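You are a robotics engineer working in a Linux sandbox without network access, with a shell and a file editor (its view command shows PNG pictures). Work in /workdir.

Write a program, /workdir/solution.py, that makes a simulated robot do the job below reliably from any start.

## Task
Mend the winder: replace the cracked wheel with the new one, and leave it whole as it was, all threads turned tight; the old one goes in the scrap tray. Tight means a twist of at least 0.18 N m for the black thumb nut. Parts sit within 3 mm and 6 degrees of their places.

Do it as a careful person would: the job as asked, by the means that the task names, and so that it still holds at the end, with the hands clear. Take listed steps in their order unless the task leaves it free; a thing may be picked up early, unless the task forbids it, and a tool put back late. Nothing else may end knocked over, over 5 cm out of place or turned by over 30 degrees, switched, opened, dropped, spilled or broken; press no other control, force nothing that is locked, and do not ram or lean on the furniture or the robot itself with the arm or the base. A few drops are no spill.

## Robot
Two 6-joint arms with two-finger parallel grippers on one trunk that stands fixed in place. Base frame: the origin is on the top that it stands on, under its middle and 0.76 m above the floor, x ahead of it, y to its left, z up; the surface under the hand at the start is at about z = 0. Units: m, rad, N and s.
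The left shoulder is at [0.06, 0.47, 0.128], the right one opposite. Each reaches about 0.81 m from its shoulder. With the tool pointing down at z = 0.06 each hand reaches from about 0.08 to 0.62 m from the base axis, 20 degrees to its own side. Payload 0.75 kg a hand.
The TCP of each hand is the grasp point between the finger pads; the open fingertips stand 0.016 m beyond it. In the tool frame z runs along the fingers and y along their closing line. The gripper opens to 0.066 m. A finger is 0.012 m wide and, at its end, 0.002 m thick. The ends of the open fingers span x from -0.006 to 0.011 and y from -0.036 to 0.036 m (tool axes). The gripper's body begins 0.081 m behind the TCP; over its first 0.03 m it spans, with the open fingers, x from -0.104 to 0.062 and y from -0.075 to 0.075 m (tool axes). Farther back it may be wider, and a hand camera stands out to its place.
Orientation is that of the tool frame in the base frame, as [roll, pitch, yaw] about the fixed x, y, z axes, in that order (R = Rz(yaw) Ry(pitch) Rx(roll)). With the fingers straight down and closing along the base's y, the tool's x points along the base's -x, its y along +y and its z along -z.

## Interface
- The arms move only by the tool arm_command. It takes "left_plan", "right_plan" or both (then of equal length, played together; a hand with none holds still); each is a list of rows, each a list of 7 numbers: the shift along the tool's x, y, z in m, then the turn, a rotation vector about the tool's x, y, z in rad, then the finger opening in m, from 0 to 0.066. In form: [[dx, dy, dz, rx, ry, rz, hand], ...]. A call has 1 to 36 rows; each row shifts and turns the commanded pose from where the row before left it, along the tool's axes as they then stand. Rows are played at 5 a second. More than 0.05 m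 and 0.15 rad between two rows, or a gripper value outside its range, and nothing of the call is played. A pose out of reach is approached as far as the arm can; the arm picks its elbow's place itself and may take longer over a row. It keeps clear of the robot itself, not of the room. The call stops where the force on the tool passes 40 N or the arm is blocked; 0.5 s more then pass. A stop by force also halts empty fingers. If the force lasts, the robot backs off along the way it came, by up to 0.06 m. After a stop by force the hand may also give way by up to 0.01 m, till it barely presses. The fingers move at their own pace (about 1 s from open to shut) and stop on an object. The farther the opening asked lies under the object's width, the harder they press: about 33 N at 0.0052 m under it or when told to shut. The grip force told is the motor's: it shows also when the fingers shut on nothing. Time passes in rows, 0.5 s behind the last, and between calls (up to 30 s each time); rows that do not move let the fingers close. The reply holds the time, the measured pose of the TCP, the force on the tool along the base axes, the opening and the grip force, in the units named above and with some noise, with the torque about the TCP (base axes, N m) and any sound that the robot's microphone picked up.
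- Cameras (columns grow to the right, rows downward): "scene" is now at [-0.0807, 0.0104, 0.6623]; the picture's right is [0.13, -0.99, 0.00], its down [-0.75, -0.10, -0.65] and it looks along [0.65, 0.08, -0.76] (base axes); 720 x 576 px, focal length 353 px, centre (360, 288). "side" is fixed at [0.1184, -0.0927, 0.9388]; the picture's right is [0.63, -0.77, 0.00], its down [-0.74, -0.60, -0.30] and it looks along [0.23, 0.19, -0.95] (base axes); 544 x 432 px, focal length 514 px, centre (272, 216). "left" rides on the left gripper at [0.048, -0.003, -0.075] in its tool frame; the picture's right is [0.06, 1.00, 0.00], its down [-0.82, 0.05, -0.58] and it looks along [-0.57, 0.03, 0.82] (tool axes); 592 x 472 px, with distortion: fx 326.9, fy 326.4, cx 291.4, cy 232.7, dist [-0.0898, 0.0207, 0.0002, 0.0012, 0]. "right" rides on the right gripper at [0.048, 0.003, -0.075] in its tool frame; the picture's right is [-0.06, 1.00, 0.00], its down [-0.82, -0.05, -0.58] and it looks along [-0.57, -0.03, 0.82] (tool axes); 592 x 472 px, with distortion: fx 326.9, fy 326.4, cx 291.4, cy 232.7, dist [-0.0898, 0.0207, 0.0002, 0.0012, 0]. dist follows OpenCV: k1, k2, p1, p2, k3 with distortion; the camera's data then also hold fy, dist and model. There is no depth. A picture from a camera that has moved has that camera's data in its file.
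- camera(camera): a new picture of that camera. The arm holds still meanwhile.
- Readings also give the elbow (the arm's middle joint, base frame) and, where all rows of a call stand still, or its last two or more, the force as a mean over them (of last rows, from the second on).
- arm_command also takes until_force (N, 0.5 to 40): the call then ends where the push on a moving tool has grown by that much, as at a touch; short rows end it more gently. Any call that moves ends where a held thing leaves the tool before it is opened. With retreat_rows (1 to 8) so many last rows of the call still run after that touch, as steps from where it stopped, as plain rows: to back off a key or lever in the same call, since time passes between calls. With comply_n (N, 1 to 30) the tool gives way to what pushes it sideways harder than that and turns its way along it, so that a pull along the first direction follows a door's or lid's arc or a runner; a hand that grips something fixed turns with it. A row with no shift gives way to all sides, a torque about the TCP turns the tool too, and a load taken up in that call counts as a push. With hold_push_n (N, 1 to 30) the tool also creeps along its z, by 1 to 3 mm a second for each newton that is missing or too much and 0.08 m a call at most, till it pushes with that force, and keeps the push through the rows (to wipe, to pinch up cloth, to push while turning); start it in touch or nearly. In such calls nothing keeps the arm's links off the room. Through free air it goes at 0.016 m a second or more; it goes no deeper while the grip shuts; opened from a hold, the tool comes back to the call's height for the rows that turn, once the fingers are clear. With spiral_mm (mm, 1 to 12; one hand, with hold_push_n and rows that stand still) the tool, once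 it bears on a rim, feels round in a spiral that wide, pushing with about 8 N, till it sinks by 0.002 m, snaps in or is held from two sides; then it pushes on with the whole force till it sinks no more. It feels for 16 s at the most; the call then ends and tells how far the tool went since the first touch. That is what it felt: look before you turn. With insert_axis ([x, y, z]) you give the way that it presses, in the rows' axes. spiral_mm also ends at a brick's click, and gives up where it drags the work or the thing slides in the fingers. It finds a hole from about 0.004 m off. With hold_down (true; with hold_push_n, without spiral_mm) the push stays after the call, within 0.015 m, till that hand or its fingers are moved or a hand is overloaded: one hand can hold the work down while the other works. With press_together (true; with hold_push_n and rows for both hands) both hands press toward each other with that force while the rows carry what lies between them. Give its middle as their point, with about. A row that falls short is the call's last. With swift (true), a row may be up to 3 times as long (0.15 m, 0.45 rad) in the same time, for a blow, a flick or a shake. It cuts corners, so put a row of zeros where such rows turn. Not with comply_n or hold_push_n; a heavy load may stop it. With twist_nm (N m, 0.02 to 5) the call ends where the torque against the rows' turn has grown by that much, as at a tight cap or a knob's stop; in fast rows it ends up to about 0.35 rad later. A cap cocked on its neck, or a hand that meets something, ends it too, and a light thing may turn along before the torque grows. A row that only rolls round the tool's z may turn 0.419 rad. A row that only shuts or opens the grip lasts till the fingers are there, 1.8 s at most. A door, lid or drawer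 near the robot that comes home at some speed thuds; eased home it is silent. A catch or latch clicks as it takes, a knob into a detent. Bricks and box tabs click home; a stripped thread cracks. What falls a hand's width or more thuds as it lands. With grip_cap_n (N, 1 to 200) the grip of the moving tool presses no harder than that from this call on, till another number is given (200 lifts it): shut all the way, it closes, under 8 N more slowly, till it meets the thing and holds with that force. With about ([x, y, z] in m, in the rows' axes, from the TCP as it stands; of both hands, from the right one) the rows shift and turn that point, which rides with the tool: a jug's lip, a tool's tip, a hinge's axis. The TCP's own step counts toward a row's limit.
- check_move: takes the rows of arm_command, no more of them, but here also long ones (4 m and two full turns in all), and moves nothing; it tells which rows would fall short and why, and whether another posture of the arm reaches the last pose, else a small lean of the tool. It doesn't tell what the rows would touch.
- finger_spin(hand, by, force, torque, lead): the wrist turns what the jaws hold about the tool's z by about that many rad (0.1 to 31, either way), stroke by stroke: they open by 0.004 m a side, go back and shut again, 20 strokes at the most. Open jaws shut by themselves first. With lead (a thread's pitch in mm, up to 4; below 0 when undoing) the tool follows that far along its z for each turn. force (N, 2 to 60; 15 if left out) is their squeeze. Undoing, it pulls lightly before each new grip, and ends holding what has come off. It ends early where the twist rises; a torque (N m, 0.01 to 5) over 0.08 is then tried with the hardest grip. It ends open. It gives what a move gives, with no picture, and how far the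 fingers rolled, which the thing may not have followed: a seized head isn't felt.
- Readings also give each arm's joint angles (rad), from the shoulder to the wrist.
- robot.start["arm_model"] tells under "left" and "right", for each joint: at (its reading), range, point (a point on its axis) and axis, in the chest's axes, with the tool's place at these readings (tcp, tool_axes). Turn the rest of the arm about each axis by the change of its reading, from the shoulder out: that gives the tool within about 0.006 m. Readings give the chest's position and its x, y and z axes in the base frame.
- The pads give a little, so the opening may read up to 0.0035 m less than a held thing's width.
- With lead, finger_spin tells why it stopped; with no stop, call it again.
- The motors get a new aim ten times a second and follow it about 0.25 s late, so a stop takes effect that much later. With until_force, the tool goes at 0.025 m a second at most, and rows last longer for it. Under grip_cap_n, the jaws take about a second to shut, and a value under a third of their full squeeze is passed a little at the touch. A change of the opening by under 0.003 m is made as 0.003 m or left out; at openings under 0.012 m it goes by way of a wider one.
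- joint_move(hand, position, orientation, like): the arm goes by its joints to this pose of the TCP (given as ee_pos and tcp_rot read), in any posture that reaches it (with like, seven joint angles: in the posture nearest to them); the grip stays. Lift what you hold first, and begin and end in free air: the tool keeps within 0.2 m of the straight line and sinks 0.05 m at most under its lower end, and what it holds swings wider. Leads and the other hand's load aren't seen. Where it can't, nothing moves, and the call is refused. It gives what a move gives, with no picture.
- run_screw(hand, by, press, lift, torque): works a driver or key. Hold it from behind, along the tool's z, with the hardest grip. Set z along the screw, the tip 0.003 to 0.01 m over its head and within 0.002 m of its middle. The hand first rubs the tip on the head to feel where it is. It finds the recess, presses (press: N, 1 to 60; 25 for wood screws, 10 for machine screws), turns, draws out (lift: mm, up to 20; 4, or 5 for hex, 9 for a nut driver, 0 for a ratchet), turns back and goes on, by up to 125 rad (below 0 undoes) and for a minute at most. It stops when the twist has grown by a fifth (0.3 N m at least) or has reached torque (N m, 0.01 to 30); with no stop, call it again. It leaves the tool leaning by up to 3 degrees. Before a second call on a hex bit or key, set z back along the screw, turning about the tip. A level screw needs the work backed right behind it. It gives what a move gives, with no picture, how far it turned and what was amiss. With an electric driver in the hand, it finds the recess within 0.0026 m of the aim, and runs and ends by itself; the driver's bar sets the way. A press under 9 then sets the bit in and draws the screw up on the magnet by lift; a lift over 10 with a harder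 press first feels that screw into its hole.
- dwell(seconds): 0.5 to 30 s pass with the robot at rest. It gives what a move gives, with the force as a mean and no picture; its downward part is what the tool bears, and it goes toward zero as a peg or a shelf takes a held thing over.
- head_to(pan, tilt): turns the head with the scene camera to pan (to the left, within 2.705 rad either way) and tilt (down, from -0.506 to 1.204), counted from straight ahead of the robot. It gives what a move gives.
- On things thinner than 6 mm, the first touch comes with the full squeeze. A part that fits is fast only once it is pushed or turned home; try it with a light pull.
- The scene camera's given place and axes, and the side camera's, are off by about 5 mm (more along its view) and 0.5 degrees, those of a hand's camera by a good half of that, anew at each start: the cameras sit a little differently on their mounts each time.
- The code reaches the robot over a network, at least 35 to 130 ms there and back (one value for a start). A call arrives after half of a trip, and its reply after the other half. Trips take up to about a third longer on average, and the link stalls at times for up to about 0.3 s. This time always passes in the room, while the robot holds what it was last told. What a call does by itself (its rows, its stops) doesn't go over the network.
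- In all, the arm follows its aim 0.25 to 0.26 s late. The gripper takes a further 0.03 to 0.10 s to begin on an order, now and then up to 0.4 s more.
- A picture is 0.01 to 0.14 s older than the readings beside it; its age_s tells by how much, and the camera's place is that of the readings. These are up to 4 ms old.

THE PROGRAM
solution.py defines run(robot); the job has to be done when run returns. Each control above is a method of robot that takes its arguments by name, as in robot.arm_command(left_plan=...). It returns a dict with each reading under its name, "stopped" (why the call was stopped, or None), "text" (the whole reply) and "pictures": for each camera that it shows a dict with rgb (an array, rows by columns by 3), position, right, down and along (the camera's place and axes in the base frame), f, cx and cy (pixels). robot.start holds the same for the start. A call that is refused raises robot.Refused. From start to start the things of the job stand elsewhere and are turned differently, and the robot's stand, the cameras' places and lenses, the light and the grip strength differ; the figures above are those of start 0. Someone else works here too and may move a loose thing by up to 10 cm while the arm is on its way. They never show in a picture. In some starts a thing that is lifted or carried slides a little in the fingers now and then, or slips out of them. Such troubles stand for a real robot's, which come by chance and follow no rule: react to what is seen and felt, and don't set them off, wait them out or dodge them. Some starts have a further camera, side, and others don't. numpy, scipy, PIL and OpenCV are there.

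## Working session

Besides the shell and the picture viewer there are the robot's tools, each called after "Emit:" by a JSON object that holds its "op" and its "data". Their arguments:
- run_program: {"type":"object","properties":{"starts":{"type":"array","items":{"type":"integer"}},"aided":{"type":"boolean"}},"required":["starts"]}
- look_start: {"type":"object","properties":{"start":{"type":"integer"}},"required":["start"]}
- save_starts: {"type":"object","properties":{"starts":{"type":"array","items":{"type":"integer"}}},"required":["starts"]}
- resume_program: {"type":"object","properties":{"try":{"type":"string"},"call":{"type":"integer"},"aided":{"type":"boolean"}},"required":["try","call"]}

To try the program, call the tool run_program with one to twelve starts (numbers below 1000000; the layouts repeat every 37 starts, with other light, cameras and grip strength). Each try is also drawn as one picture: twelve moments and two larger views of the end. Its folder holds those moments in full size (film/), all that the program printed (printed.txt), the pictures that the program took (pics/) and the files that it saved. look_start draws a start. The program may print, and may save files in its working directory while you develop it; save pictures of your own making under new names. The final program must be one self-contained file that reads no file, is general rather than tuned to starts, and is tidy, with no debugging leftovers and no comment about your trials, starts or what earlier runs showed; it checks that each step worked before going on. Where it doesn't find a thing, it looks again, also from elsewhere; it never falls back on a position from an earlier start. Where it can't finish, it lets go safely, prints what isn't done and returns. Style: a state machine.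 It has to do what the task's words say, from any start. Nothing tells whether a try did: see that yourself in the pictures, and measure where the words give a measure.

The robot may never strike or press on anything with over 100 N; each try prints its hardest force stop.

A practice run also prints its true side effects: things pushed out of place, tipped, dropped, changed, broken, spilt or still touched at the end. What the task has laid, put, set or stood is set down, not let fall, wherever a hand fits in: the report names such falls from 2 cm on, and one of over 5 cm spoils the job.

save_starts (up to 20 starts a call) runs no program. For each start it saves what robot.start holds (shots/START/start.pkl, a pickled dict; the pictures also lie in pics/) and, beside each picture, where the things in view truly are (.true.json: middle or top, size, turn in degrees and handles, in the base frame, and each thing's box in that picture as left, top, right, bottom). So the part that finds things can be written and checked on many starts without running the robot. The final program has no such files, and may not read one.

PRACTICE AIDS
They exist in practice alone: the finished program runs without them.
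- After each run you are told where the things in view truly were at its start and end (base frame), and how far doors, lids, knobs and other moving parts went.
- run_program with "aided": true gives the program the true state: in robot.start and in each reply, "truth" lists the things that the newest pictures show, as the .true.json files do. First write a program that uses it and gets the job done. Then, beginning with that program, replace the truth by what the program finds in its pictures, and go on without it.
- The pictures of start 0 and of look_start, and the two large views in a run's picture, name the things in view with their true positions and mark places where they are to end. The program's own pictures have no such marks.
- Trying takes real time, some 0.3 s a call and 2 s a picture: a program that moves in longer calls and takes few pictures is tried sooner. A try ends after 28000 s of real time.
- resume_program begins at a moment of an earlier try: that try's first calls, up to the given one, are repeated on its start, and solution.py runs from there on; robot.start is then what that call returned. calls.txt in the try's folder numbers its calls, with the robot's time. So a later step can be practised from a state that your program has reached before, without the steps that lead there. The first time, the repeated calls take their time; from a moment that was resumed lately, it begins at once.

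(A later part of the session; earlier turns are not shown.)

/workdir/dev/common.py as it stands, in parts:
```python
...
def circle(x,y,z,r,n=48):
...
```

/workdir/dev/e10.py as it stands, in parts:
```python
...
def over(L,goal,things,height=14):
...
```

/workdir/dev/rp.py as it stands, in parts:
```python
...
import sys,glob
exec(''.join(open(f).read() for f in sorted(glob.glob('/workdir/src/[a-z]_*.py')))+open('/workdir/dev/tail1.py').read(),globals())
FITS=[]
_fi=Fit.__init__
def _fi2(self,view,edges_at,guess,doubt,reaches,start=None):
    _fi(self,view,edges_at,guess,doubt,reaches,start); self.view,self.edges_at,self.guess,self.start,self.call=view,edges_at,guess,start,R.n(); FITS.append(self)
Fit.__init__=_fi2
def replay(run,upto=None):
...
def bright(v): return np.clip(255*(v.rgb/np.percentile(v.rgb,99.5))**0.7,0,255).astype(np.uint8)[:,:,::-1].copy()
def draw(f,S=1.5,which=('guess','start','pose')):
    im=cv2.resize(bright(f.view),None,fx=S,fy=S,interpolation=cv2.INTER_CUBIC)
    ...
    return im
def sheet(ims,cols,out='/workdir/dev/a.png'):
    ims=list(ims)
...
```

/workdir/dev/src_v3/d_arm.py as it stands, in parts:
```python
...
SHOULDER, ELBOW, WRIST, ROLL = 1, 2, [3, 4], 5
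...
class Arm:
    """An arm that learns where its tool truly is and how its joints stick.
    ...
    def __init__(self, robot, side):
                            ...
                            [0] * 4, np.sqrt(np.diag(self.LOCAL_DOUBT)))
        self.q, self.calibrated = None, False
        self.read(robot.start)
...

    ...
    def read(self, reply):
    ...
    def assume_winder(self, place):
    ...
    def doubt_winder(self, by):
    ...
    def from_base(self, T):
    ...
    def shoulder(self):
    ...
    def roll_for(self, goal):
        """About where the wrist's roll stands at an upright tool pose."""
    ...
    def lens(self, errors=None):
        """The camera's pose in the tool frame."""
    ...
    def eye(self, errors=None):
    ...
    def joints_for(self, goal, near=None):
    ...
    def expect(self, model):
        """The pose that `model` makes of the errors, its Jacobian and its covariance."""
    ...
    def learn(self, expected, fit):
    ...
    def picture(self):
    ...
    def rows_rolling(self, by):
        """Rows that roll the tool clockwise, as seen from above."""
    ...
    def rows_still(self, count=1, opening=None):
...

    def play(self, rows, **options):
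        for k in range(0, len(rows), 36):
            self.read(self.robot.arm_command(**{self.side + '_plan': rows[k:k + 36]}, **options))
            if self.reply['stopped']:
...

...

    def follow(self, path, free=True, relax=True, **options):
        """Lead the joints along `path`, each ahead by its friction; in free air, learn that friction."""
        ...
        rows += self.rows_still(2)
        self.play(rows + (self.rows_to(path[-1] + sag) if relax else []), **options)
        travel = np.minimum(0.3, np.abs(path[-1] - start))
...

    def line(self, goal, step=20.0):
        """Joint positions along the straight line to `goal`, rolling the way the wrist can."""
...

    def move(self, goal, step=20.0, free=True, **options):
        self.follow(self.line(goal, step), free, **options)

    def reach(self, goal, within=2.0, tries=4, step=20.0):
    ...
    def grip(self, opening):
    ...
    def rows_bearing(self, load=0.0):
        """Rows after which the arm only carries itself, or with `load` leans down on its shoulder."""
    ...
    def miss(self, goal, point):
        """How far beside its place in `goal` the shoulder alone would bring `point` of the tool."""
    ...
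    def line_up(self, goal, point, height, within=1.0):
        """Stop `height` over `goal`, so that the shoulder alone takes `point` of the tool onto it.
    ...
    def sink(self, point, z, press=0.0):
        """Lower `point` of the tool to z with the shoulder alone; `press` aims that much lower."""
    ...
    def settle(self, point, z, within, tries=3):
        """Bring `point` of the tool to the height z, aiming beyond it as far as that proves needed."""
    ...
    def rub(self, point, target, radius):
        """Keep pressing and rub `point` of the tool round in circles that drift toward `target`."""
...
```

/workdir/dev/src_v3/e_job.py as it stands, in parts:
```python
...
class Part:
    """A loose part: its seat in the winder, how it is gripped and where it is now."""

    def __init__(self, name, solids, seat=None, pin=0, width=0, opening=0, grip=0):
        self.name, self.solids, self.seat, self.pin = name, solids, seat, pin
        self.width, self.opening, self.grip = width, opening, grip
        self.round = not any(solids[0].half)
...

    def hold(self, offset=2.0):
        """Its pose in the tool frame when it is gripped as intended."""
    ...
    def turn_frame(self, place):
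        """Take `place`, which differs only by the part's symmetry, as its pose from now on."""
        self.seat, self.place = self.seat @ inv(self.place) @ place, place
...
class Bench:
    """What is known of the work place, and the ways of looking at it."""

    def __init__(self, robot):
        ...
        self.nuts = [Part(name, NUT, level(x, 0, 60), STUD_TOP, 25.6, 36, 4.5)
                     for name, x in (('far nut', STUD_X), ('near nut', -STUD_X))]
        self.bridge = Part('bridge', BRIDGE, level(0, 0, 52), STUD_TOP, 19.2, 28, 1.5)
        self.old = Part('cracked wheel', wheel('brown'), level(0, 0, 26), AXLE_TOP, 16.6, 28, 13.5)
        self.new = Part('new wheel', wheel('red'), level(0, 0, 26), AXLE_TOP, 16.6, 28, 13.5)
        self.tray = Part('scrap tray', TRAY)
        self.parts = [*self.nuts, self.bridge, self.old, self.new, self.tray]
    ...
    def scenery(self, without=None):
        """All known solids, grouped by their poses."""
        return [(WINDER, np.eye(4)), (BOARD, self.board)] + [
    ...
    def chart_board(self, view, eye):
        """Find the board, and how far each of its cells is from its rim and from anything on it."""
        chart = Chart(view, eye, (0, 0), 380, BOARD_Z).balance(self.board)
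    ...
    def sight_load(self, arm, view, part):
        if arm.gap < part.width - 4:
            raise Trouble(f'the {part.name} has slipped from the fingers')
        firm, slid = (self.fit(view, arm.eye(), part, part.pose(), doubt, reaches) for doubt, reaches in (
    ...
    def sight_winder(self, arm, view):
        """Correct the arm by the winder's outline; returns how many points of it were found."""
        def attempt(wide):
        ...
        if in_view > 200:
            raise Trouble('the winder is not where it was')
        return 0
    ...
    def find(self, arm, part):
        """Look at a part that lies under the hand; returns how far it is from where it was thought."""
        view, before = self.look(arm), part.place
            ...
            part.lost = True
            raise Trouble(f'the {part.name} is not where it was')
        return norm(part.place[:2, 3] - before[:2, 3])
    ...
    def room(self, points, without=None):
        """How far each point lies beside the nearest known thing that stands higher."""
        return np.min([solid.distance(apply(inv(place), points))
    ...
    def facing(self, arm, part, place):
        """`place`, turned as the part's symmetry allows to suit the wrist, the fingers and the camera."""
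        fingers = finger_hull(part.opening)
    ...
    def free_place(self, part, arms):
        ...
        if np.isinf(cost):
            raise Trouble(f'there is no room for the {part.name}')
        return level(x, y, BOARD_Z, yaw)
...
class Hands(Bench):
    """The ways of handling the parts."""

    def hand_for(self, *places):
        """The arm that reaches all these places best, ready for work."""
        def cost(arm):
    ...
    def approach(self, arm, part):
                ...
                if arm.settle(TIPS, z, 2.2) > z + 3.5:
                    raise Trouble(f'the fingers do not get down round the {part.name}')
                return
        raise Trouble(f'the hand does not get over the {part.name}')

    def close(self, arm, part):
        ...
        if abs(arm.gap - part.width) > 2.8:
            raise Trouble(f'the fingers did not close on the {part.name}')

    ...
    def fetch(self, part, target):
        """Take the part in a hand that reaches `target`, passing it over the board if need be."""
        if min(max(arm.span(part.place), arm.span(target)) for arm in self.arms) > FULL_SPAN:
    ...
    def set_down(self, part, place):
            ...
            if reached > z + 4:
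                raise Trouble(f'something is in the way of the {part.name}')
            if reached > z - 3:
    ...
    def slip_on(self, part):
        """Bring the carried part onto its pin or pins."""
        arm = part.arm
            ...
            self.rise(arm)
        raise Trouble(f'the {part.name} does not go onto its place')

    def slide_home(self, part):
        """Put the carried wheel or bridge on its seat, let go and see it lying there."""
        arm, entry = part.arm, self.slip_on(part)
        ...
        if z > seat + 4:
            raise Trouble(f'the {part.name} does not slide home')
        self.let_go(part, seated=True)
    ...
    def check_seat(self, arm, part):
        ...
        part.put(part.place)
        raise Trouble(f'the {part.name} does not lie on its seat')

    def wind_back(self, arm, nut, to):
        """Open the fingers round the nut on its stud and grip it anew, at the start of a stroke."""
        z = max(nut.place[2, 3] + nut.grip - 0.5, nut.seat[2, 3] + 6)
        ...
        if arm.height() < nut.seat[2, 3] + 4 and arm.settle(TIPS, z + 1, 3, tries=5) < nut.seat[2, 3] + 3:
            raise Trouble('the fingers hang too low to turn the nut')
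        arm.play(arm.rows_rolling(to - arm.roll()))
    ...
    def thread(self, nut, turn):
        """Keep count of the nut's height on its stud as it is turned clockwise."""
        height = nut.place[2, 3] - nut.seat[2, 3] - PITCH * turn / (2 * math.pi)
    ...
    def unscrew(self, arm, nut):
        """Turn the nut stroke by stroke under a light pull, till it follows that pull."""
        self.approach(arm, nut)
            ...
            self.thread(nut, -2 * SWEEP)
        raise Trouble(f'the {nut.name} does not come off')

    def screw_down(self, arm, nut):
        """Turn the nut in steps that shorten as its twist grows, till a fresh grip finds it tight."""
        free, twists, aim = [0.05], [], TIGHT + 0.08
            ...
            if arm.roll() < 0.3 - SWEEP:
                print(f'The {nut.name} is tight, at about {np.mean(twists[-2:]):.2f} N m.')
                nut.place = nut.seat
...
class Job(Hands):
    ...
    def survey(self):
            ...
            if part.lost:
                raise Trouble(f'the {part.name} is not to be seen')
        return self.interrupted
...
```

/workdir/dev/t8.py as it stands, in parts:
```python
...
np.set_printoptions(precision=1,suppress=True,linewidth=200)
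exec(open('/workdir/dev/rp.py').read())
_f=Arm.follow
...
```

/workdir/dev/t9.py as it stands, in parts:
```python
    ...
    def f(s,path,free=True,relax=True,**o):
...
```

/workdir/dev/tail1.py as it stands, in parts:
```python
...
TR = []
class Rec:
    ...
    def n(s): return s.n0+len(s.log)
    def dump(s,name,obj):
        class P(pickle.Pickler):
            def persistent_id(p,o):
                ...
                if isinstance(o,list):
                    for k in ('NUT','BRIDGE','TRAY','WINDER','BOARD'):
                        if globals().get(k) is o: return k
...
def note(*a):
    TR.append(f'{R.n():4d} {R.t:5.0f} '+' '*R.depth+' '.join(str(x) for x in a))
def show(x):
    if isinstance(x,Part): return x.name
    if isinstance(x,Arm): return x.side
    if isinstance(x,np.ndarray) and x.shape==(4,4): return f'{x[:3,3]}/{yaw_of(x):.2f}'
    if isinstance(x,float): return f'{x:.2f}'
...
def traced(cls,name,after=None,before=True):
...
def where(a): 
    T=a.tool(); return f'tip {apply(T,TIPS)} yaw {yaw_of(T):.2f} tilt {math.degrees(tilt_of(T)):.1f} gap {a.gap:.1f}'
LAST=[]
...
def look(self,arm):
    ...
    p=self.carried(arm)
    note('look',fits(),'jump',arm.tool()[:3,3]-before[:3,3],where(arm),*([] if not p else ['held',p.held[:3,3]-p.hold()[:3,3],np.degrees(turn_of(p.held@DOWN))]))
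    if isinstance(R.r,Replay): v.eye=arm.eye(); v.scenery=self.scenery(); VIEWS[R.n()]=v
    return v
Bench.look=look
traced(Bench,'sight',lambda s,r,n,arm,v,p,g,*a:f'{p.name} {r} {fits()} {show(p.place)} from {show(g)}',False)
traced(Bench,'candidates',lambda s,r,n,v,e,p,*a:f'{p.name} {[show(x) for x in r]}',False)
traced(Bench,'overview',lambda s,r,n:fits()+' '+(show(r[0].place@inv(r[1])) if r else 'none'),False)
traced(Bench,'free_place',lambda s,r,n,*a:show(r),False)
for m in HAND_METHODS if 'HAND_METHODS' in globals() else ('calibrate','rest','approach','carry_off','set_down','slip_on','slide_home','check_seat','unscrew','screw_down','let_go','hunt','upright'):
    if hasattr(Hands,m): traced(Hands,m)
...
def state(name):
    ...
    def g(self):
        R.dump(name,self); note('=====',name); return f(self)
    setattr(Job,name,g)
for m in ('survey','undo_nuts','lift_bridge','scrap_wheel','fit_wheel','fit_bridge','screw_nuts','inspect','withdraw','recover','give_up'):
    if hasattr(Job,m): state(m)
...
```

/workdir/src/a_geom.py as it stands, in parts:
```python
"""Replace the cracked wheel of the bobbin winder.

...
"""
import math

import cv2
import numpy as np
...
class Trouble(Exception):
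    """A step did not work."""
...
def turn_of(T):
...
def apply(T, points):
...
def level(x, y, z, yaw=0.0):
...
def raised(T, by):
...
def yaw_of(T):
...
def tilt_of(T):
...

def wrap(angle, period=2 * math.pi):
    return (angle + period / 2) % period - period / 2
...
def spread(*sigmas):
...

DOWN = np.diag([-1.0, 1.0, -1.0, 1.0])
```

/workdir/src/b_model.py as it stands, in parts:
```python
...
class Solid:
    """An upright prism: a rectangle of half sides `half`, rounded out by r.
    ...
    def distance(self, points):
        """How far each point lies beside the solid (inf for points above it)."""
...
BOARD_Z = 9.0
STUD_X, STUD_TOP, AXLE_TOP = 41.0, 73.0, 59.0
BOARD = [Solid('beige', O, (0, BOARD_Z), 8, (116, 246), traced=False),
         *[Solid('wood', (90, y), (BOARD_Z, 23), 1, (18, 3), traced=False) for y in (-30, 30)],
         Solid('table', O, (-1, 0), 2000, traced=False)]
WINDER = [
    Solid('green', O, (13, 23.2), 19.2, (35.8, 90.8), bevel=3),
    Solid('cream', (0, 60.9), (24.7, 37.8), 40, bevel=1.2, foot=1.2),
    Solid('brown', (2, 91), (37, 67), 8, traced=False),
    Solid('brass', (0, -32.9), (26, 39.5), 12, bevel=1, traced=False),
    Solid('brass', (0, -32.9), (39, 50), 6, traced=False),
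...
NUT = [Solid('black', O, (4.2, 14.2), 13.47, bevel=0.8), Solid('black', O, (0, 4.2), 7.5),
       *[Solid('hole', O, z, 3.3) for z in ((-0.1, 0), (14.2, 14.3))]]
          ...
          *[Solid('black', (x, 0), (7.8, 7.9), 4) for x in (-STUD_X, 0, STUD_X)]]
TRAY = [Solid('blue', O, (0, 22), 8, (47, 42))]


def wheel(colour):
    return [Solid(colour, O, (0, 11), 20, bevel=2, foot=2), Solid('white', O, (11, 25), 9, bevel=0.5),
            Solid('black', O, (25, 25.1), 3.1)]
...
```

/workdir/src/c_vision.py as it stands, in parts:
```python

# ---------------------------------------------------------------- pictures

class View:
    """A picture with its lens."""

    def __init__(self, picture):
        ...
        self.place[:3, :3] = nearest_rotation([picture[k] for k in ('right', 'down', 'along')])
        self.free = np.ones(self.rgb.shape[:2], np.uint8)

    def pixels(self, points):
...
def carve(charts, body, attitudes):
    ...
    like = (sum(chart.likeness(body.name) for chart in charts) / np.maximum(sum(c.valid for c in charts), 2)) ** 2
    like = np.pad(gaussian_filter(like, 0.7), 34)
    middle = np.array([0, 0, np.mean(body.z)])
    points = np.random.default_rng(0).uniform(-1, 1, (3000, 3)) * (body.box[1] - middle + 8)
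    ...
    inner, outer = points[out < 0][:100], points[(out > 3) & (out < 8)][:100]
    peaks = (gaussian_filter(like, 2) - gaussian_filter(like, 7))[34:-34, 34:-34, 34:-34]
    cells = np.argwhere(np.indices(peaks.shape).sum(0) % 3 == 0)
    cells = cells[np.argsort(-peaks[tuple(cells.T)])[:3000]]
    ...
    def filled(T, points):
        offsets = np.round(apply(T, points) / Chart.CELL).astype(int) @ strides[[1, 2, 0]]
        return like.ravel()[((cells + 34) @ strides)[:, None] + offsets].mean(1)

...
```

View /workdir/start0/pics/000_scene.png

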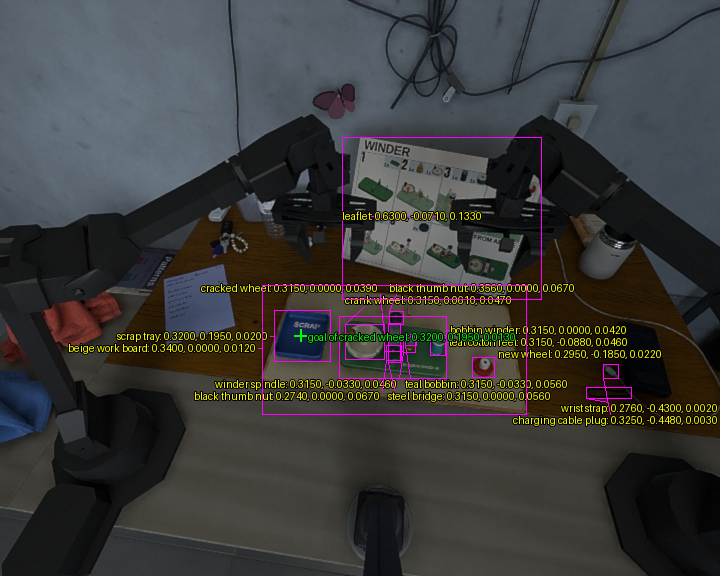

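```bash
cd /workdir; mv src/e_job.py dev/e_job_old.py
python3 - <<'EOF'
import re
p='src/a_geom.py'; s=open(p).read()
s=s.replace('''DOWN = np.diag''','''def turned(doubt, T):
    """A pose's covariance, given along the outer axes, along those of T."""
    axes = np.kron(np.eye(2), T[:3, :3])
    return axes.T @ doubt @ axes


DOWN = np.diag''')
s=s.replace("import math\n","import math\nfrom itertools import product\n")
open(p,'w').write(s)
p='src/b_model.py'; s=open(p).read()
s=s.replace('''TRAY = [Solid('blue', O, (0, 22), 8, (47, 42))]
''','''TRAY = [Solid('blue', O, (0, 22), 8, (47, 42))]
TRAY_SHELL = [Solid('blue', O, (0, 3), 8, (47, 42)),
              *[Solid('blue', (x, 0), (0, 22), 1.5, (0, 46)) for x in (-53.5, 53.5)],
              *[Solid('blue', (0, y), (0, 22), 1.5, (51, 0)) for y in (-48.5, 48.5)]]
''')
open(p,'w').write(s)
p='src/c_vision.py'; s=open(p).read()
s=s.replace('''    """A picture with its lens."""
''','''    """A picture with its lens; `place` and `eye` are the camera's pose in the base's and the winder's frame."""
''')
s=s.replace('''        self.free = np.ones(self.rgb.shape[:2], np.uint8)
''','''        self.free, self.eye = np.ones(self.rgb.shape[:2], np.uint8), None
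''')
s=s.replace('''    like = np.pad(gaussian_filter(like, 0.7), 34)
''','''    peaks = gaussian_filter(like, 2) - gaussian_filter(like, 7)
    pad = math.ceil(norm(body.box[1] + 8) / Chart.CELL)
    like = np.pad(gaussian_filter(like, 0.7), pad)
''')
s=s.replace('''    peaks = (gaussian_filter(like, 2) - gaussian_filter(like, 7))[34:-34, 34:-34, 34:-34]
''','')
s=s.replace("(cells + 34)","(cells + pad)")
open(p,'w').write(s)
p='src/d_arm.py'; s=open(p).read()
s=s.replace("self.q, self.calibrated = None, False","self.q, self.calibrated, self.fingers_known = None, False, False")
s=s.replace('''    def move(self, goal, step=20.0, free=True, **options):
        self.follow(self.line(goal, step), free, **options)
''','''    def can_reach(self, goal, above):
        """Whether the arm gets to `goal` and `above` it with something to spare."""
        outward = (goal[:2, 3] - self.shoulder()) / self.span(goal)
        try:
            path = self.line(level(*(10 * outward), above) @ goal, 100)
            path.append(self.joints_for(goal, path[-1]))
        except Trouble:
            return False
        low, high = self.chain.limits.T
        return bool(np.all((np.array(path) > low + 0.05) & (np.array(path) < high - 0.05)))

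    def move(self, goal, step=20.0, free=True):
        self.follow(self.line(goal, step), free)
''')
s=s.replace("def follow(self, path, free=True, relax=True, **options):","def follow(self, path, free=True, relax=True):")
s=s.replace("if relax else []), **options)","if relax else []))")
s=s.replace("def play(self, rows, **options):","def play(self, rows):")
s=s.replace("rows[k:k + 36]}, **options))","rows[k:k + 36]}))")
open(p,'w').write(s)
EOF
cat > src/e_parts.py <<'EOF'


# ---------------------------------------------------------------- parts

ASKEW = 0.07        # a part that tilts less than this stands upright
PITCH, THREAD = 1.0, 6.0
# The attitudes in which the tool may set a part down.
LEANS = [DOWN @ pose(turn=(side, ahead, 0)) for side in (-0.5, -0.25, 0, 0.25, 0.5)
         for ahead in np.arange(-10, 11) * 0.085]


class Part:
    """A loose part: its seat in the winder, how it is gripped and where it is now.

    It goes onto its seat over a pin that ends at the height `pin`. Standing upright, it is taken with
    the fingertips `grip` over its foot; `jaws` is the fingers' gap on it and round it.
    """

    def __init__(self, name, solids, seat=None, pin=0, grip=0, jaws=(0, 0), shell=None):
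        self.name, self.solids, self.shell = name, solids, shell or solids
        self.seat, self.pin, self.grip, self.jaws = seat, pin, grip, jaws
        self.round = not any(solids[0].half)
        self.points = np.vstack([solid.points[::4] for solid in solids])
        self.put(None)
        self.lost = True

    def put(self, place, seated=False):
        """From now on it lies at `place`, and `held` is its pose in the tool frame for the next grip."""
        self.place, self.seated, self.lost, self.arm = place, seated, False, None
        self.held = pose((0.0 if seated and self.solids is NUT else 2.0, 0, TIP + self.grip)) @ DOWN
        self.width, self.opening = self.jaws

    def pose(self):
        return self.arm.tool() @ self.held if self.arm else self.place

    def tool_at(self, place):
        return place @ inv(self.held)

    def heights(self, place):
        return apply(place, self.points)[:, 2]

    def turn_frame(self, place):
        """Take `place`, which differs only by the part's symmetry, as its pose from now on."""
        self.seat, self.place = self.seat @ inv(self.place) @ place, place

    def on_seat(self, place, play=2.2):
        off = inv(self.seat) @ place
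        return (norm(off[:2, 3]) < 3 and -4 < off[2, 3] < play and tilt_of(off) < 0.25
                and (self.round or abs(wrap(yaw_of(off), math.pi)) < 0.06))

    def attitudes(self):
        """The ways it may lie, but for those with its first solid merely turned over."""
        if self.round:
            angles = [(0, 0, 0), *product(np.arange(16) * math.pi / 8, np.arange(1, 6) * 0.3, [0])]
        else:
            angles = product(np.arange(18) * math.pi / 18, np.arange(-4, 5) * 0.15, (-0.5, 0, 0.5, math.pi / 2))
        return [pose(turn=Rotation.from_euler('ZYX', each).as_rotvec()) for each in angles]

    def holds(self):
        """Every grip by two opposite faces: its weakness, the tool's pose in the part's frame and its width."""
        steps = np.arange(24) * math.pi / 12
        for solid, leans in zip(self.solids, (steps, [math.pi])):
            if solid.r < 8:
                continue
            if self.round:
                sides, shifts = [((0, 0, angle), 2 * solid.r) for angle in steps], [0]
            else:
                sides = [((angle, 0, 0), (2 * solid.r, np.ptp(solid.z))[k % 2]) for k, angle in enumerate(steps[::6])]
                shifts = (-30, -15, 0, 15, 30)
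            for (side, width), shift, lean, depth in product(sides, shifts, leans, (4.6, 2.8, 1.5)):
                tool = pose((shift, 0, np.mean(solid.z)), side) @ pose(turn=(0, lean, 0)) @ pose((-3, 0, depth - TIP))
                yield abs(shift) / 60 + 1.5 / depth, tool, width - 1.2

    def righting(self, held):
        """For each of LEANS, how poor a way it is to set the part down from this hold."""
        leans = np.array(LEANS)[:, 2, :3]
        up = leans @ held[:3, 2]
        tilt = np.arccos(np.clip(up if self.round else np.abs(up), -1, 1))
        return 5 * np.maximum(tilt - 0.05, 0) + np.arccos(np.minimum(-leans[:, 2], 1))
EOF
cat > src/f_bench.py <<'EOF'


# ---------------------------------------------------------------- looking

CLEAR = 88.0        # height at which fingertips and carried parts pass over the winder
EASY_SPAN = 510.0   # distances from the shoulder at which a hand works easily, and at all
FULL_SPAN = 563.0
SWEEP = 2.8         # the wrist rolls from -SWEEP to SWEEP


class Bench:
    """What is known of the work place, and the ways of looking at it."""

    def __init__(self, robot):
        self.robot = robot
        self.arms = [Arm(robot, side) for side in ('left', 'right')]
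        self.scene, self.board, self.bare = None, np.eye(4), None
        self.nuts = [Part(name, NUT, level(x, 0, 60), STUD_TOP, 4.5, (25.6, 36))
                     for name, x in (('far nut', STUD_X), ('near nut', -STUD_X))]
        self.bridge = Part('bridge', BRIDGE, level(0, 0, 52), STUD_TOP, 1.5, (19.2, 28))
        self.old = Part('cracked wheel', wheel('brown'), level(0, 0, 26), AXLE_TOP, 13.5, (16.6, 28))
        self.new = Part('new wheel', wheel('red'), level(0, 0, 26), AXLE_TOP, 13.5, (16.6, 28))
        self.tray = Part('scrap tray', TRAY, shell=TRAY_SHELL)
        self.parts = [self.tray, *self.nuts, self.bridge, self.old, self.new]
        for part in (*self.nuts, self.bridge, self.old):
            part.put(part.seat, seated=True)

    def carried(self, arm):
        return next((part for part in self.parts if part.arm is arm), None)

    def scenery(self, without=None):
        """All known solids, grouped by their poses."""
        return [(WINDER, np.eye(4)), (BOARD, self.board)] + [
            (part.shell, part.pose()) for part in self.parts if part is not without and not part.lost]

    def fit(self, views, part, guess, doubt, reaches):
        others = self.scenery(part)
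        return Fit(lambda T: [outline(view, view.eye, part.solids, T, others, 3) for view in views],
                   guess, doubt, reaches)

    def winder_edges(self, view, T, spacing=4):
        others = [(solids, T @ place) for solids, place in self.scenery()[1:]]
        return outline(view, np.eye(4), WINDER, T, others, spacing)

    def vacant(self, part, place):
        """Whether no part of the same shape is known to lie at `place`."""
        middle = part.points.mean(0)
        return all(norm(apply(place, middle) - apply(twin.pose(), middle)) > 12 for twin in self.parts
                   if twin is not part and twin.solids is part.solids and not twin.lost)

    # ---- the scene camera

    def overview(self):
        """A scene picture placed by the winder in it, or None without the winder."""
        view = View(self.robot.camera(camera='scene')['pictures']['scene'])
        chart = Chart(view, view.place, (300, 0), 300, 26)
        for x, y, yaw in chart.matches(WINDER, np.arange(-36, 36) * math.pi / 36):
            fit = Fit(lambda T: [self.winder_edges(view, T, 2)], inv(view.place) @ level(x, y, 0, yaw),
                      spread([5, 5, 4], [0.01, 0.01, 0.05]), (6, 4, 2.5, 2))
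            if fit.share > 0.6 and fit.count > 60:
                view.eye = inv(fit.pose)
                return view
        return None

    def chart_board(self):
        """Find the board, and how far each of its cells is from its rim and from anything on it."""
        chart = Chart(self.scene, self.scene.eye, (0, 0), 380, BOARD_Z).balance(self.board)
        for x, y, yaw in chart.matches(BOARD, np.arange(-10, 11) * 0.025, least=0.1)[:1]:
            self.board = level(x, y, 0, yaw)
        bare = cv2.GaussianBlur(chart.likeness('beige', 1.4), (0, 0), 1) > 0.5
        bare |= chart.beside(BOARD[0], self.board) > -5
        margin = cv2.distanceTransform(bare.astype(np.uint8), cv2.DIST_L2, 5) * Chart.CELL
        self.bare = chart.xy, np.minimum(margin, -chart.beside(BOARD[0], self.board))

    def candidates(self, part):
        """Places on or near the board that look like the part in the scene picture, the likeliest first."""
        chart = Chart(self.scene, self.scene.eye, (0, 0), 400, BOARD_Z + 0.75 * part.solids[0].z[1])
        yaws = (0.0,) if part.round else np.arange(-18, 18) * math.pi / 36
        places = [level(x, y, BOARD_Z, yaw) for x, y, yaw in chart.balance(self.board).matches(part.solids, yaws)]
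        return [T for T in places if self.vacant(part, T) and self.overhang(T[:3, 3]) < 100]

    # ---- the hand cameras

    def look(self, arm):
        """Take a picture with the hand, and learn from its load and from the winder."""
        view = arm.picture()
        view.mask_fingers(inv(arm.lens()), arm.gap)
        if self.carried(arm):
            view.eye = arm.eye()
            self.sight_load(arm, view, self.carried(arm))
        view.winder = self.sight_winder(arm, view)
        view.eye = arm.eye()
        return view

    def sight_fingers(self, arm, views, least):
        """Find the open fingers before the camera: they alone are dark in all these pictures."""
        blend = copy(views[0])
        blend.rgb, blend.free = np.max([view.rgb for view in views], 0), np.ones_like(blend.free)
        T, G, S = arm.expect(lambda errors: inv(arm.lens(errors)))
        S += spread([0.1] * 3, [0.001] * 3)
        fit = best_fit(Fit(lambda T: [finger_edges(blend, T, arm.gap)], T, S, (10, 6, 4, 2.5), start)
                       for start in rough_poses(finger_edges(blend, T, arm.gap), T, S))
        if fit.share > least:
            arm.learn((T, G, S), fit)
            arm.fingers_known = True

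    def sight_load(self, arm, view, part):
        """See how the part sits in the fingers: as before, slid between them, or also turned."""
        def attempt(slide, turn, reaches):
            doubt = turned(spread([slide, 0.3, 0.8 * slide], [0.005, turn, 0.005]), part.held)
            return self.fit([view], part, part.pose(), doubt, reaches)

        if arm.gap < part.width - 4:
            raise Trouble(f'the {part.name} has slipped from the fingers')
        fit, slid = attempt(2, 0.01, (10, 5, 2.5, 2.5)), attempt(6, 0.01, (24, 12, 6, 2.5, 2.5))
        if slid.count > 1.15 * fit.count:
            fit = slid
        if fit.share < 0.5:
            fit = best_fit([fit, attempt(6, 0.15, (24, 12, 6, 2.5, 2.5))])
        if fit.share > 0.45:
            part.held = inv(arm.tool()) @ fit.pose

    def sight_winder(self, arm, view):
        """Correct the arm by the winder's outline; returns how many points of it were found."""
        def attempt(wide):
            T, G, S = arm.expect(lambda errors: inv(arm.eye(errors)))
            starts = rough_poses(self.winder_edges(view, T, 12), T, S) if wide else [T]
            reaches = (14, 10, 6, 4, 2.5) if wide else (8, 4, 2.5)
            return (T, G, S), best_fit(Fit(lambda T: [self.winder_edges(view, T)], T, S, reaches, start)
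                                       for start in starts)

        expected, fit = attempt(wide=not arm.calibrated)
        in_view = len(self.winder_edges(view, expected[0]))
        if fit.share < 0.7 and in_view > 100:
            doubt = arm.doubt.copy()
            arm.doubt_winder(10)
            second = attempt(wide=True)
            if second[1].share > 0.7 and second[1].count > 1.2 * fit.count:
                expected, fit = second
            else:
                arm.doubt = doubt
        if fit.share > 0.55 and fit.count >= 30:
            arm.learn(expected, fit)
            return fit.count
        if in_view > 200:
            raise Trouble('the winder is not where it was')
        return 0

    def sight(self, view, part, guess, rise=1.0):
        """The part's place if the picture shows it lying near `guess`, else None."""
        spin = 0.001 if part.round and tilt_of(guess) < ASKEW else 0.1
        fit = self.fit([view], part, guess, turned(spread([4, 4, rise], [0.004, 0.004, spin]), guess), (16, 8, 4, 2.5))
        return upright(fit.pose) if fit.share > 0.55 and fit.count >= 20 else None

    def find(self, arm, part):
        """Look at a part that lies under the hand; returns how far it is from where it was thought."""
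        view, before = self.look(arm), part.place
        if part.seated:
            return 0.0
        place = self.sight(view, part, before)
        if place is None:
            part.lost = True
            raise Trouble(f'the {part.name} is not where it was')
        part.place = place
        return norm(place[:2, 3] - before[:2, 3])

    def locate(self, views, part, centre):
        """The part's pose, however it lies, if these pictures show it round `centre`, else None."""
        body = part.solids[0]
        charts = [Chart(view, view.eye, centre, 124, np.arange(0, 100, Chart.CELL)).balance(self.board)
                  for view in views]
        guesses = carve(charts, body, part.attitudes())
        if part.round:
            guesses += [T @ pose((0, 0, sum(body.z)), (0, math.pi, 0)) for T in guesses]
        guesses += [T for T in (part.place, part.seat) if T is not None]
        best, most = None, 40
        for guess in guesses:
            doubt = spread([3] * 3, [0.2, 0.2, 0.001 if part.round else 0.1])
            place = self.fit(views, part, guess, doubt, (10, 6, 4, 2.5, 2.5)).pose
            fits = [self.fit([view], part, place, spread([1] * 3, [0.005] * 3), (4, 2.5)) for view in views]
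            score = sum(2 * fit.count - fit.total for fit in fits)
            if score > most and sum(fit.count >= 20 for fit in fits) > 1 and self.vacant(part, place):
                best, most = upright(place), score
        return best

    # ---- room to work

    def room(self, points, without=None):
        """How far each point lies beside the nearest known thing that stands higher."""
        return np.min([solid.distance(apply(inv(place), points))
                       for solids, place in self.scenery(without) for solid in solids], 0)

    def overhang(self, points):
        """How far these points reach beyond the board's rim."""
        return BOARD[0].distance(apply(inv(self.board), points) * (1, 1, 0)).max()

    def clearance(self):
        """The height at which the hand and its load pass over everything."""
        return max([CLEAR] + [part.heights(part.place).max() + 8 for part in self.parts
                              if not (part.arm or part.seated or part.lost)])

    def facing(self, arm, part, place):
        """`place`, turned as the part's symmetry allows to suit the wrist, the fingers and the camera."""
        hull = hand_hull(part.opening)
        outward = math.atan2(place[1, 3], place[0, 3]) if norm(place[:2, 3]) > 20 else None

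        def cost(turn):
            tool = part.tool_at(place @ level(0, 0, 0, turn))
            roll = abs(arm.roll_for(tool))
            if not part.round:
                return 100 * (roll > SWEEP) + turn
            view = 0.2 * roll if outward is None else abs(wrap(yaw_of(tool) - outward))
            return 100 * (roll > SWEEP) + view - min(self.room(apply(tool, hull), part).min(), 8)

        turns = np.arange(16) * math.pi / 8 - yaw_of(place) if part.round else (0, math.pi)
        return place @ level(0, 0, 0, min(turns, key=cost))

    def free_places(self, part, arms):
        """Places on the bare board near the winder and within reach of all `arms`, the best first."""
        cells, margin = self.bare
        body = part.solids[0]
        room = self.room(np.dstack([cells, np.full(margin.shape, BOARD_Z + 1)]), part)
        slack = np.minimum(2 * (margin - body.r + 6), room - body.r - (4 if part.round else 14))
        span, widest = (np.max([norm(cells - arm.shoulder(), axis=2) for arm in group], 0)
                        for group in (arms, self.arms))
        # What both arms reach is kept free for passing things on, and the far rim for the hand's width.
        far = (cells - self.board[:2, 3]) @ arms[0].from_base(np.eye(4))[:2, 0]
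        toll = 150 * (widest < FULL_SPAN + 14) + 3 * np.maximum(span - EASY_SPAN, 0) + 4 * np.maximum(far - 55, 0)
        toll = np.where(span < FULL_SPAN - 11, toll, np.inf)
        options = []
        for way in [(0, 0)] if part.round else [(0, 1), (1, 0)]:
            shifts = [np.multiply(way, round(k * body.half[0] / Chart.CELL)) for k in np.linspace(-1, 1, 7)]
            least = np.min([np.roll(slack, shift, (0, 1)) for shift in shifts], 0)
            cost = norm(cells, axis=2) + np.max([np.roll(toll, shift, (0, 1)) for shift in shifts], 0)
            cost = np.where(least >= 0, cost - 6 * np.minimum(least, 22), np.inf)
            while np.isfinite(cost.min()):
                cell = np.unravel_index(cost.argmin(), cost.shape)
                options.append((cost[cell], *cells[cell], -way[1] * math.pi / 2))
                cost[norm(cells - cells[cell], axis=2) < 35] = np.inf
        if not options:
            raise Trouble(f'there is no room for the {part.name}')
        return [level(x, y, BOARD_Z, yaw) for _, x, y, yaw in sorted(options)]

    def best_reach(self, arm, part, options):
        """Of (cost, tool pose, opening, ...) options, the best for which the hand has room and reach."""
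        best = (np.inf,)
        for cost, tool, opening, *rest in sorted(options, key=lambda option: option[0]):
            if cost >= best[0]:
                break
            hull = apply(raised(tool, -0.8), hand_hull(opening))
            room = self.room(hull, part).min()
            cost += 0.2 * max(5 - room, 0) + max(self.overhang(hull), 0) / 40
            if room > 0.5 and cost < best[0] and arm.can_reach(tool, self.clearance() - hull[:, 2].min()):
                best = (cost, tool, opening, *rest)
        return best

    def best_hold(self, arm, part):
        """The cost, tool pose, opening and width of this arm's best grip on a part that lies awkwardly."""
        options = []
        for weakness, tool, width in part.holds():
            lean, slant = math.pi - tilt_of(part.place @ tool), abs((part.place @ tool)[2, 1])
            if lean < 0.9 and slant < 0.7:
                cost = weakness + lean + 2 * slant + part.righting(inv(tool)).min()
                options.append((cost, part.place @ tool, min(width + 10 + 35 * slant, 66), width))
        return self.best_reach(arm, part, options)

    def in_tray(self, part):
        if part.lost or part.arm or self.tray.lost:
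            return False
        x, y, z = apply(inv(self.tray.place) @ part.place, part.points.mean(0))
        return abs(x) < 42 and abs(y) < 37 and z < 30

    def awkward(self, part):
        """Whether a part that is still needed lies where the usual grip does not take it."""
        if part.seated or part is self.tray or (part is self.old and self.in_tray(part)):
            return False
        if tilt_of(part.place) > ASKEW or part.place[2, 3] > BOARD_Z + 7:
            return True
        arm = min(self.arms, key=lambda arm: arm.span(part.place))
        hull = apply(part.tool_at(self.facing(arm, part, part.place)), hand_hull(part.opening))
        return arm.span(part.place) > FULL_SPAN or self.room(hull + (0, 0, 3), part).min() < 0.5
EOF
cat > src/g_hands.py <<'EOF'


# ---------------------------------------------------------------- handling

TIGHT = 0.18        # N m
SEAT_RATE = 0.7     # N m that a seated nut gains for each further rad


class Hands(Bench):
    """The ways of handling the parts."""

    def __init__(self, robot):
        super().__init__(robot)
        self.active, self.in_work = None, None

    def hand_for(self, *places):
        """The arm that reaches all these places best, ready for work."""
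        def cost(arm):
            span = max(arm.span(place) for place in places)
            return max(span, FULL_SPAN), arm is not self.active, span
        return self.engage(min(self.arms, key=cost))

    def engage(self, arm):
        if self.active not in (None, arm):
            self.rest(self.active)
        self.active = arm
        if not arm.calibrated:
            self.calibrate(arm)
        return arm

    def station(self, arm, point, z, span, yaw):
        """An upright tool pose over `point`, or as near to it as `span` from the shoulder allows."""
        away = point - arm.shoulder()
        return level(*(arm.shoulder() + away * min(1, span / norm(away))), z + self.clearance() - CLEAR, yaw) @ DOWN

    def calibrate(self, arm):
        """Look at the winder from several sides, to learn the arm's errors and friction."""
        if not self.carried(arm):
            arm.opening = 66
        first, views = yaw_of(arm.tool()), []
        for z, span, turn in ((170, 510, 0), (140, 520, 1.5), (125, 540, 0),
                              (125, 490, 2.2), (125, 460, 0.8), (150, 520, -0.6)):
            goal = self.station(arm, np.zeros(2), z, span, first)
            goal = goal @ level(0, 0, 0, -turn * arm.chain.roll_sense * np.sign(arm.roll_for(goal)))
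            arm.move(raised(goal, max(0, self.clearance() - self.lowest(arm, goal))))
            views.append(self.look(arm))
            if len(views) >= 3 and not arm.fingers_known:
                self.sight_fingers(arm, views, least=1.04 - 0.04 * len(views))
            if len(views) >= 3 and arm.fingers_known and sum(view.winder > 100 for view in views) >= 2:
                arm.calibrated = True
                return
        raise Trouble(f'the {arm.side} hand does not see both its fingers and the winder')

    def hunt(self, part):
        """Look for the part from four sides: where it was, where the scene picture hints, then everywhere."""
        hints = [T[:2, 3] for T in self.candidates(part)]
        if part.place is not None:
            hints = sorted([part.place[:2, 3], *hints], key=lambda point: norm(point - part.place[:2, 3]))
        searched = []
        for centre in hints + [apply(self.board, (0, y, 0))[:2] for y in (0, -190, 190)]:
            if any(norm(centre - point) < 70 for point in searched):
                continue
            searched.append(centre)
            place = self.locate(self.scan(centre), part, centre)
            if place is None:
                continue
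            if part.seat is not None and part.on_seat(place, THREAD + 4 if part in self.nuts else 2.2):
                height = np.clip(place[2, 3] - part.seat[2, 3], 0, THREAD if part in self.nuts else 0)
                return part.put(raised(part.seat, height), seated=True)
            return part.put(place)
        raise Trouble(f'the {part.name} is not to be seen')

    def scan(self, centre):
        """Four pictures from over the board near `centre`, each with the wrist rolled further."""
        point = apply(self.board, np.clip(apply(inv(self.board), (*centre, 0)), (-120, -220, 0), (60, 220, 0)))
        arm = self.hand_for(pose(point))
        self.rise(arm)
        arm.opening, views = 66, []
        for roll in np.array([2.1, 0.7, -0.7, -2.1]) * math.copysign(1, arm.q[ROLL]):
            goal = self.station(arm, point[:2], 140, 530, 0)
            arm.move(goal @ level(0, 0, 0, (roll - arm.roll_for(goal)) * arm.chain.roll_sense))
            views.append(self.look(arm))
        return views

    def lowest(self, arm, tool):
        """The height of the lowest point of the hand and its load, with the tool at this pose."""
        part = self.carried(arm)
        low = apply(tool, hand_hull(arm.gap))[:, 2].min()
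        return min(low, part.heights(tool @ part.held).min()) if part else low

    def rise(self, arm):
        """Go straight up till the hand and its load are clear."""
        low = self.lowest(arm, arm.tool())
        if low < self.clearance() - 5:
            arm.move(raised(arm.tool(), self.clearance() - low), step=5, free=low > 70 or not self.carried(arm))

    def travel(self, arm, goal):
        """Go over the tool pose `goal`, clear of everything."""
        self.rise(arm)
        arm.move(raised(goal, self.clearance() - self.lowest(arm, goal)))

    def rest(self, arm):
        self.rise(arm)
        arm.move(arm.from_base(level(220, math.copysign(360, arm.chain.points[0, 1]), 220) @ DOWN))
        self.active = None

    def approach(self, arm, part, usual=True):
        """Bring the open fingers round the part, for the usual grip or else for the one chosen."""
        self.rise(arm)
        self.in_work, arm.opening = part, part.opening
        for _ in range(5):
            if usual:
                part.turn_frame(self.facing(arm, part, part.place))
            hover = max(15, part.heights(part.place).max() + 3 - apply(part.tool_at(part.place), TIPS)[2])
            self.travel(arm, part.tool_at(part.place))
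            if self.find(arm, part) > 12:
                continue
            arm.reach(raised(part.tool_at(part.place), hover + 2), within=3)
            if self.find(arm, part) > 5:
                continue
            arm.line_up(part.tool_at(part.place), TIPS, hover)
            self.find(arm, part)
            if norm(arm.miss(part.tool_at(part.place), TIPS)) < 2.5:
                z = apply(part.tool_at(part.place), TIPS)[2]
                if arm.settle(TIPS, z, 2.2 if usual else 1.2) > z + 3.5:
                    raise Trouble(f'the fingers do not get down round the {part.name}')
                return
        raise Trouble(f'the hand does not get over the {part.name}')

    def close(self, arm, part):
        arm.grip(0)
        if abs(arm.gap - part.width) > 2.8:
            raise Trouble(f'the fingers did not close on the {part.name}')

    def carry_off(self, arm, part):
        """Lift the part that the fingers have closed on; they have centred and squared it."""
        squared = level(0, 0, 0, yaw_of(arm.tool()) - yaw_of(part.tool_at(part.place))) @ part.place
        squared[:3, 3] = part.place[:3, 3]
        held = inv(arm.tool()) @ squared
        held[1, 3] = part.held[1, 3]
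        part.arm, part.held, part.seated = arm, held, False
        arm.doubt_winder(0.5)
        self.rise(arm)
        self.look(arm)

    def take(self, arm, part, usual=True):
        self.approach(arm, part, usual)
        self.close(arm, part)
        self.carry_off(arm, part)

    def fetch(self, part, target):
        """Take the part in a hand that reaches `target`, passing it over the board if need be."""
        if min(max(arm.span(part.place), arm.span(target)) for arm in self.arms) > FULL_SPAN:
            giver, taker = (min(self.arms, key=lambda arm: arm.span(T)) for T in (part.place, target))
            if giver is not taker and taker.span(part.place) > FULL_SPAN:
                self.take(self.engage(giver), part)
                self.park(part, self.arms)
        self.take(self.hand_for(part.place, target), part)

    def retrieve(self, part):
        """Take a part that lies awkwardly by whatever grip serves best, and lay it down anew."""
        holds = {arm: self.best_hold(arm, part) for arm in self.arms}
        arm = min(holds, key=lambda arm: holds[arm][0])
        if np.isinf(holds[arm][0]):
            raise Trouble(f'no hand can take the {part.name} as it lies')
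        _, tool, part.opening, part.width = holds[arm]
        part.held = inv(tool) @ part.place
        self.take(self.engage(arm), part, usual=False)
        self.lay_down(part)

    def let_go(self, part, seated=False):
        arm, place, opening = part.arm, part.pose(), part.opening
        arm.play(arm.rows_bearing())
        part.put(upright(place), seated)
        arm.grip(opening)

    def set_down(self, part, place):
        """Lower the part, which hangs over `place`, till it stands; then let go and draw back."""
        arm, z = part.arm, place[2, 3]
        arm.reach(raised(part.tool_at(place), 12), within=3, tries=2, step=10)
        self.look(arm)
        for _ in range(4):
            reached = arm.sink(part.held[:3, 3], z, press=6)
            if reached > z + 4:
                raise Trouble(f'something is in the way of the {part.name}')
            if reached > z - 3:
                break
            z = reached
        self.let_go(part)
        arm.move(raised(arm.tool(), 28), step=5)

    def park(self, part, arms=()):
        """Stand a part that is held by the usual grip on the board, and see it standing."""
        arm = part.arm
        place = self.facing(arm, part, self.free_places(part, arms or [arm])[0])
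        self.travel(arm, part.tool_at(place))
        self.set_down(part, place)
        self.find(arm, part)

    def lay_down(self, part):
        """Put a part on the board however it is held, as nearly upright as the hand can lean."""
        arm, options = self.engage(part.arm), []
        places = self.free_places(part, [arm])
        turns = np.arange(16) * math.pi / 8 if part.round else (0, math.pi)
        for cost, lean in sorted(zip(part.righting(part.held), LEANS), key=lambda pair: pair[0])[:30]:
            attitude = pose(turn=turn_of(lean @ part.held))
            attitude = level(0, 0, -part.heights(attitude).min(), -math.atan2(*attitude[1::-1, 0])) @ attitude
            for (rank, place), turn in product(enumerate(places), turns):
                place = place @ level(0, 0, 0, turn) @ attitude
                options.append((cost + 0.03 * rank, part.tool_at(place), part.opening, place))
        cost, *choice = self.best_reach(arm, part, options)
        if np.isinf(cost):
            raise Trouble(f'there is no room to lay the {part.name} down')
        self.travel(arm, choice[0])
        self.set_down(part, choice[-1])
        self.rise(arm)
        part.lost = True

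    def slip_on(self, part):
        """Bring the carried part onto its pin or pins."""
        arm = part.arm
        entry = self.facing(arm, part, raised(part.seat, part.pin - part.seat[2, 3]))
        self.travel(arm, part.tool_at(entry))
        for _ in range(4):
            self.look(arm)
            arm.reach(raised(part.tool_at(entry), 9), within=3, step=8)
            self.look(arm)
            foot = part.held[:3, 3]
            arm.line_up(part.tool_at(entry), foot, 6)
            z = arm.sink(foot, part.pin, press=6)
            for radius in (3, 4, 5, 6, 7):
                if z > part.pin - 2.5:
                    z = arm.rub(foot, entry[:3, 3], radius)
            arm.doubt_winder(0.5)
            if z <= part.pin - 2.5:
                return entry
            self.rise(arm)
        raise Trouble(f'the {part.name} does not go onto its place')

    def slide_home(self, part):
        """Put the carried wheel or bridge on its seat, let go and see it lying there."""
        arm, entry = part.arm, self.slip_on(part)
        foot, seat = part.held[:3, 3], part.seat[2, 3]
        arm.move(raised(part.tool_at(entry), seat - part.pin), step=2.5, free=False)
        z = arm.sink(foot, seat, press=4)
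        for radius in (3, 5, 7):
            if z > seat + 2:
                arm.sink(foot, seat, press=8)
                z = arm.rub(foot, entry[:3, 3], radius)
        if z > seat + 4:
            raise Trouble(f'the {part.name} does not slide home')
        self.let_go(part, seated=True)
        self.check_seat(arm, part)

    def check_seat(self, arm, part):
        """Draw back and see from up to three sides whether the part lies on its seat."""
        self.rise(arm)
        for turn in (0, 1.2, -2.4):
            if turn:
                arm.move(arm.tool() @ level(0, 0, 0, turn))
            place = self.sight(self.look(arm), part, part.seat, rise=3)
            if place is not None and part.on_seat(place):
                return part.put(part.seat, seated=True)
        raise Trouble(f'the {part.name} does not lie on its seat')

    def wind_back(self, arm, nut, to):
        """Open the fingers round the nut on its stud and grip it anew, at the start of a stroke."""
        z = max(nut.place[2, 3] + nut.grip - 0.5, nut.seat[2, 3] + 6)
        arm.play(arm.rows_bearing() + arm.rows_still(3, 42))
        if arm.height() < nut.seat[2, 3] + 4 and arm.settle(TIPS, z + 1, 3, tries=5) < nut.seat[2, 3] + 3:
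            raise Trouble('the fingers hang too low to turn the nut')
        arm.play(arm.rows_rolling(to - arm.roll()) + arm.rows_still())
        arm.doubt_winder(0.5)
        self.look(arm)
        arm.line_up(level(*nut.seat[:2, 3], z + TIP, yaw_of(arm.tool())) @ DOWN, TIPS, 0)
        arm.settle(TIPS, z, 2.2)
        self.close(arm, nut)

    def thread(self, nut, turn):
        """Keep count of the nut's height on its stud as it is turned clockwise."""
        height = nut.place[2, 3] - nut.seat[2, 3] - PITCH * turn / (2 * math.pi)
        nut.place = raised(nut.seat, np.clip(height, 0, THREAD))

    def unscrew(self, arm, nut):
        """Turn the nut stroke by stroke under a light pull, till it follows that pull."""
        for _ in range(14):
            self.wind_back(arm, nut, SWEEP)
            before, pull = arm.height(), -arm.friction[1, SHOULDER] - 0.012
            arm.play(arm.rows_bearing(pull) + arm.rows_rolling(-SWEEP - arm.roll()) + arm.rows_still(2))
            for _ in range(2):
                if 1.8 < arm.height() - before < 4.5:
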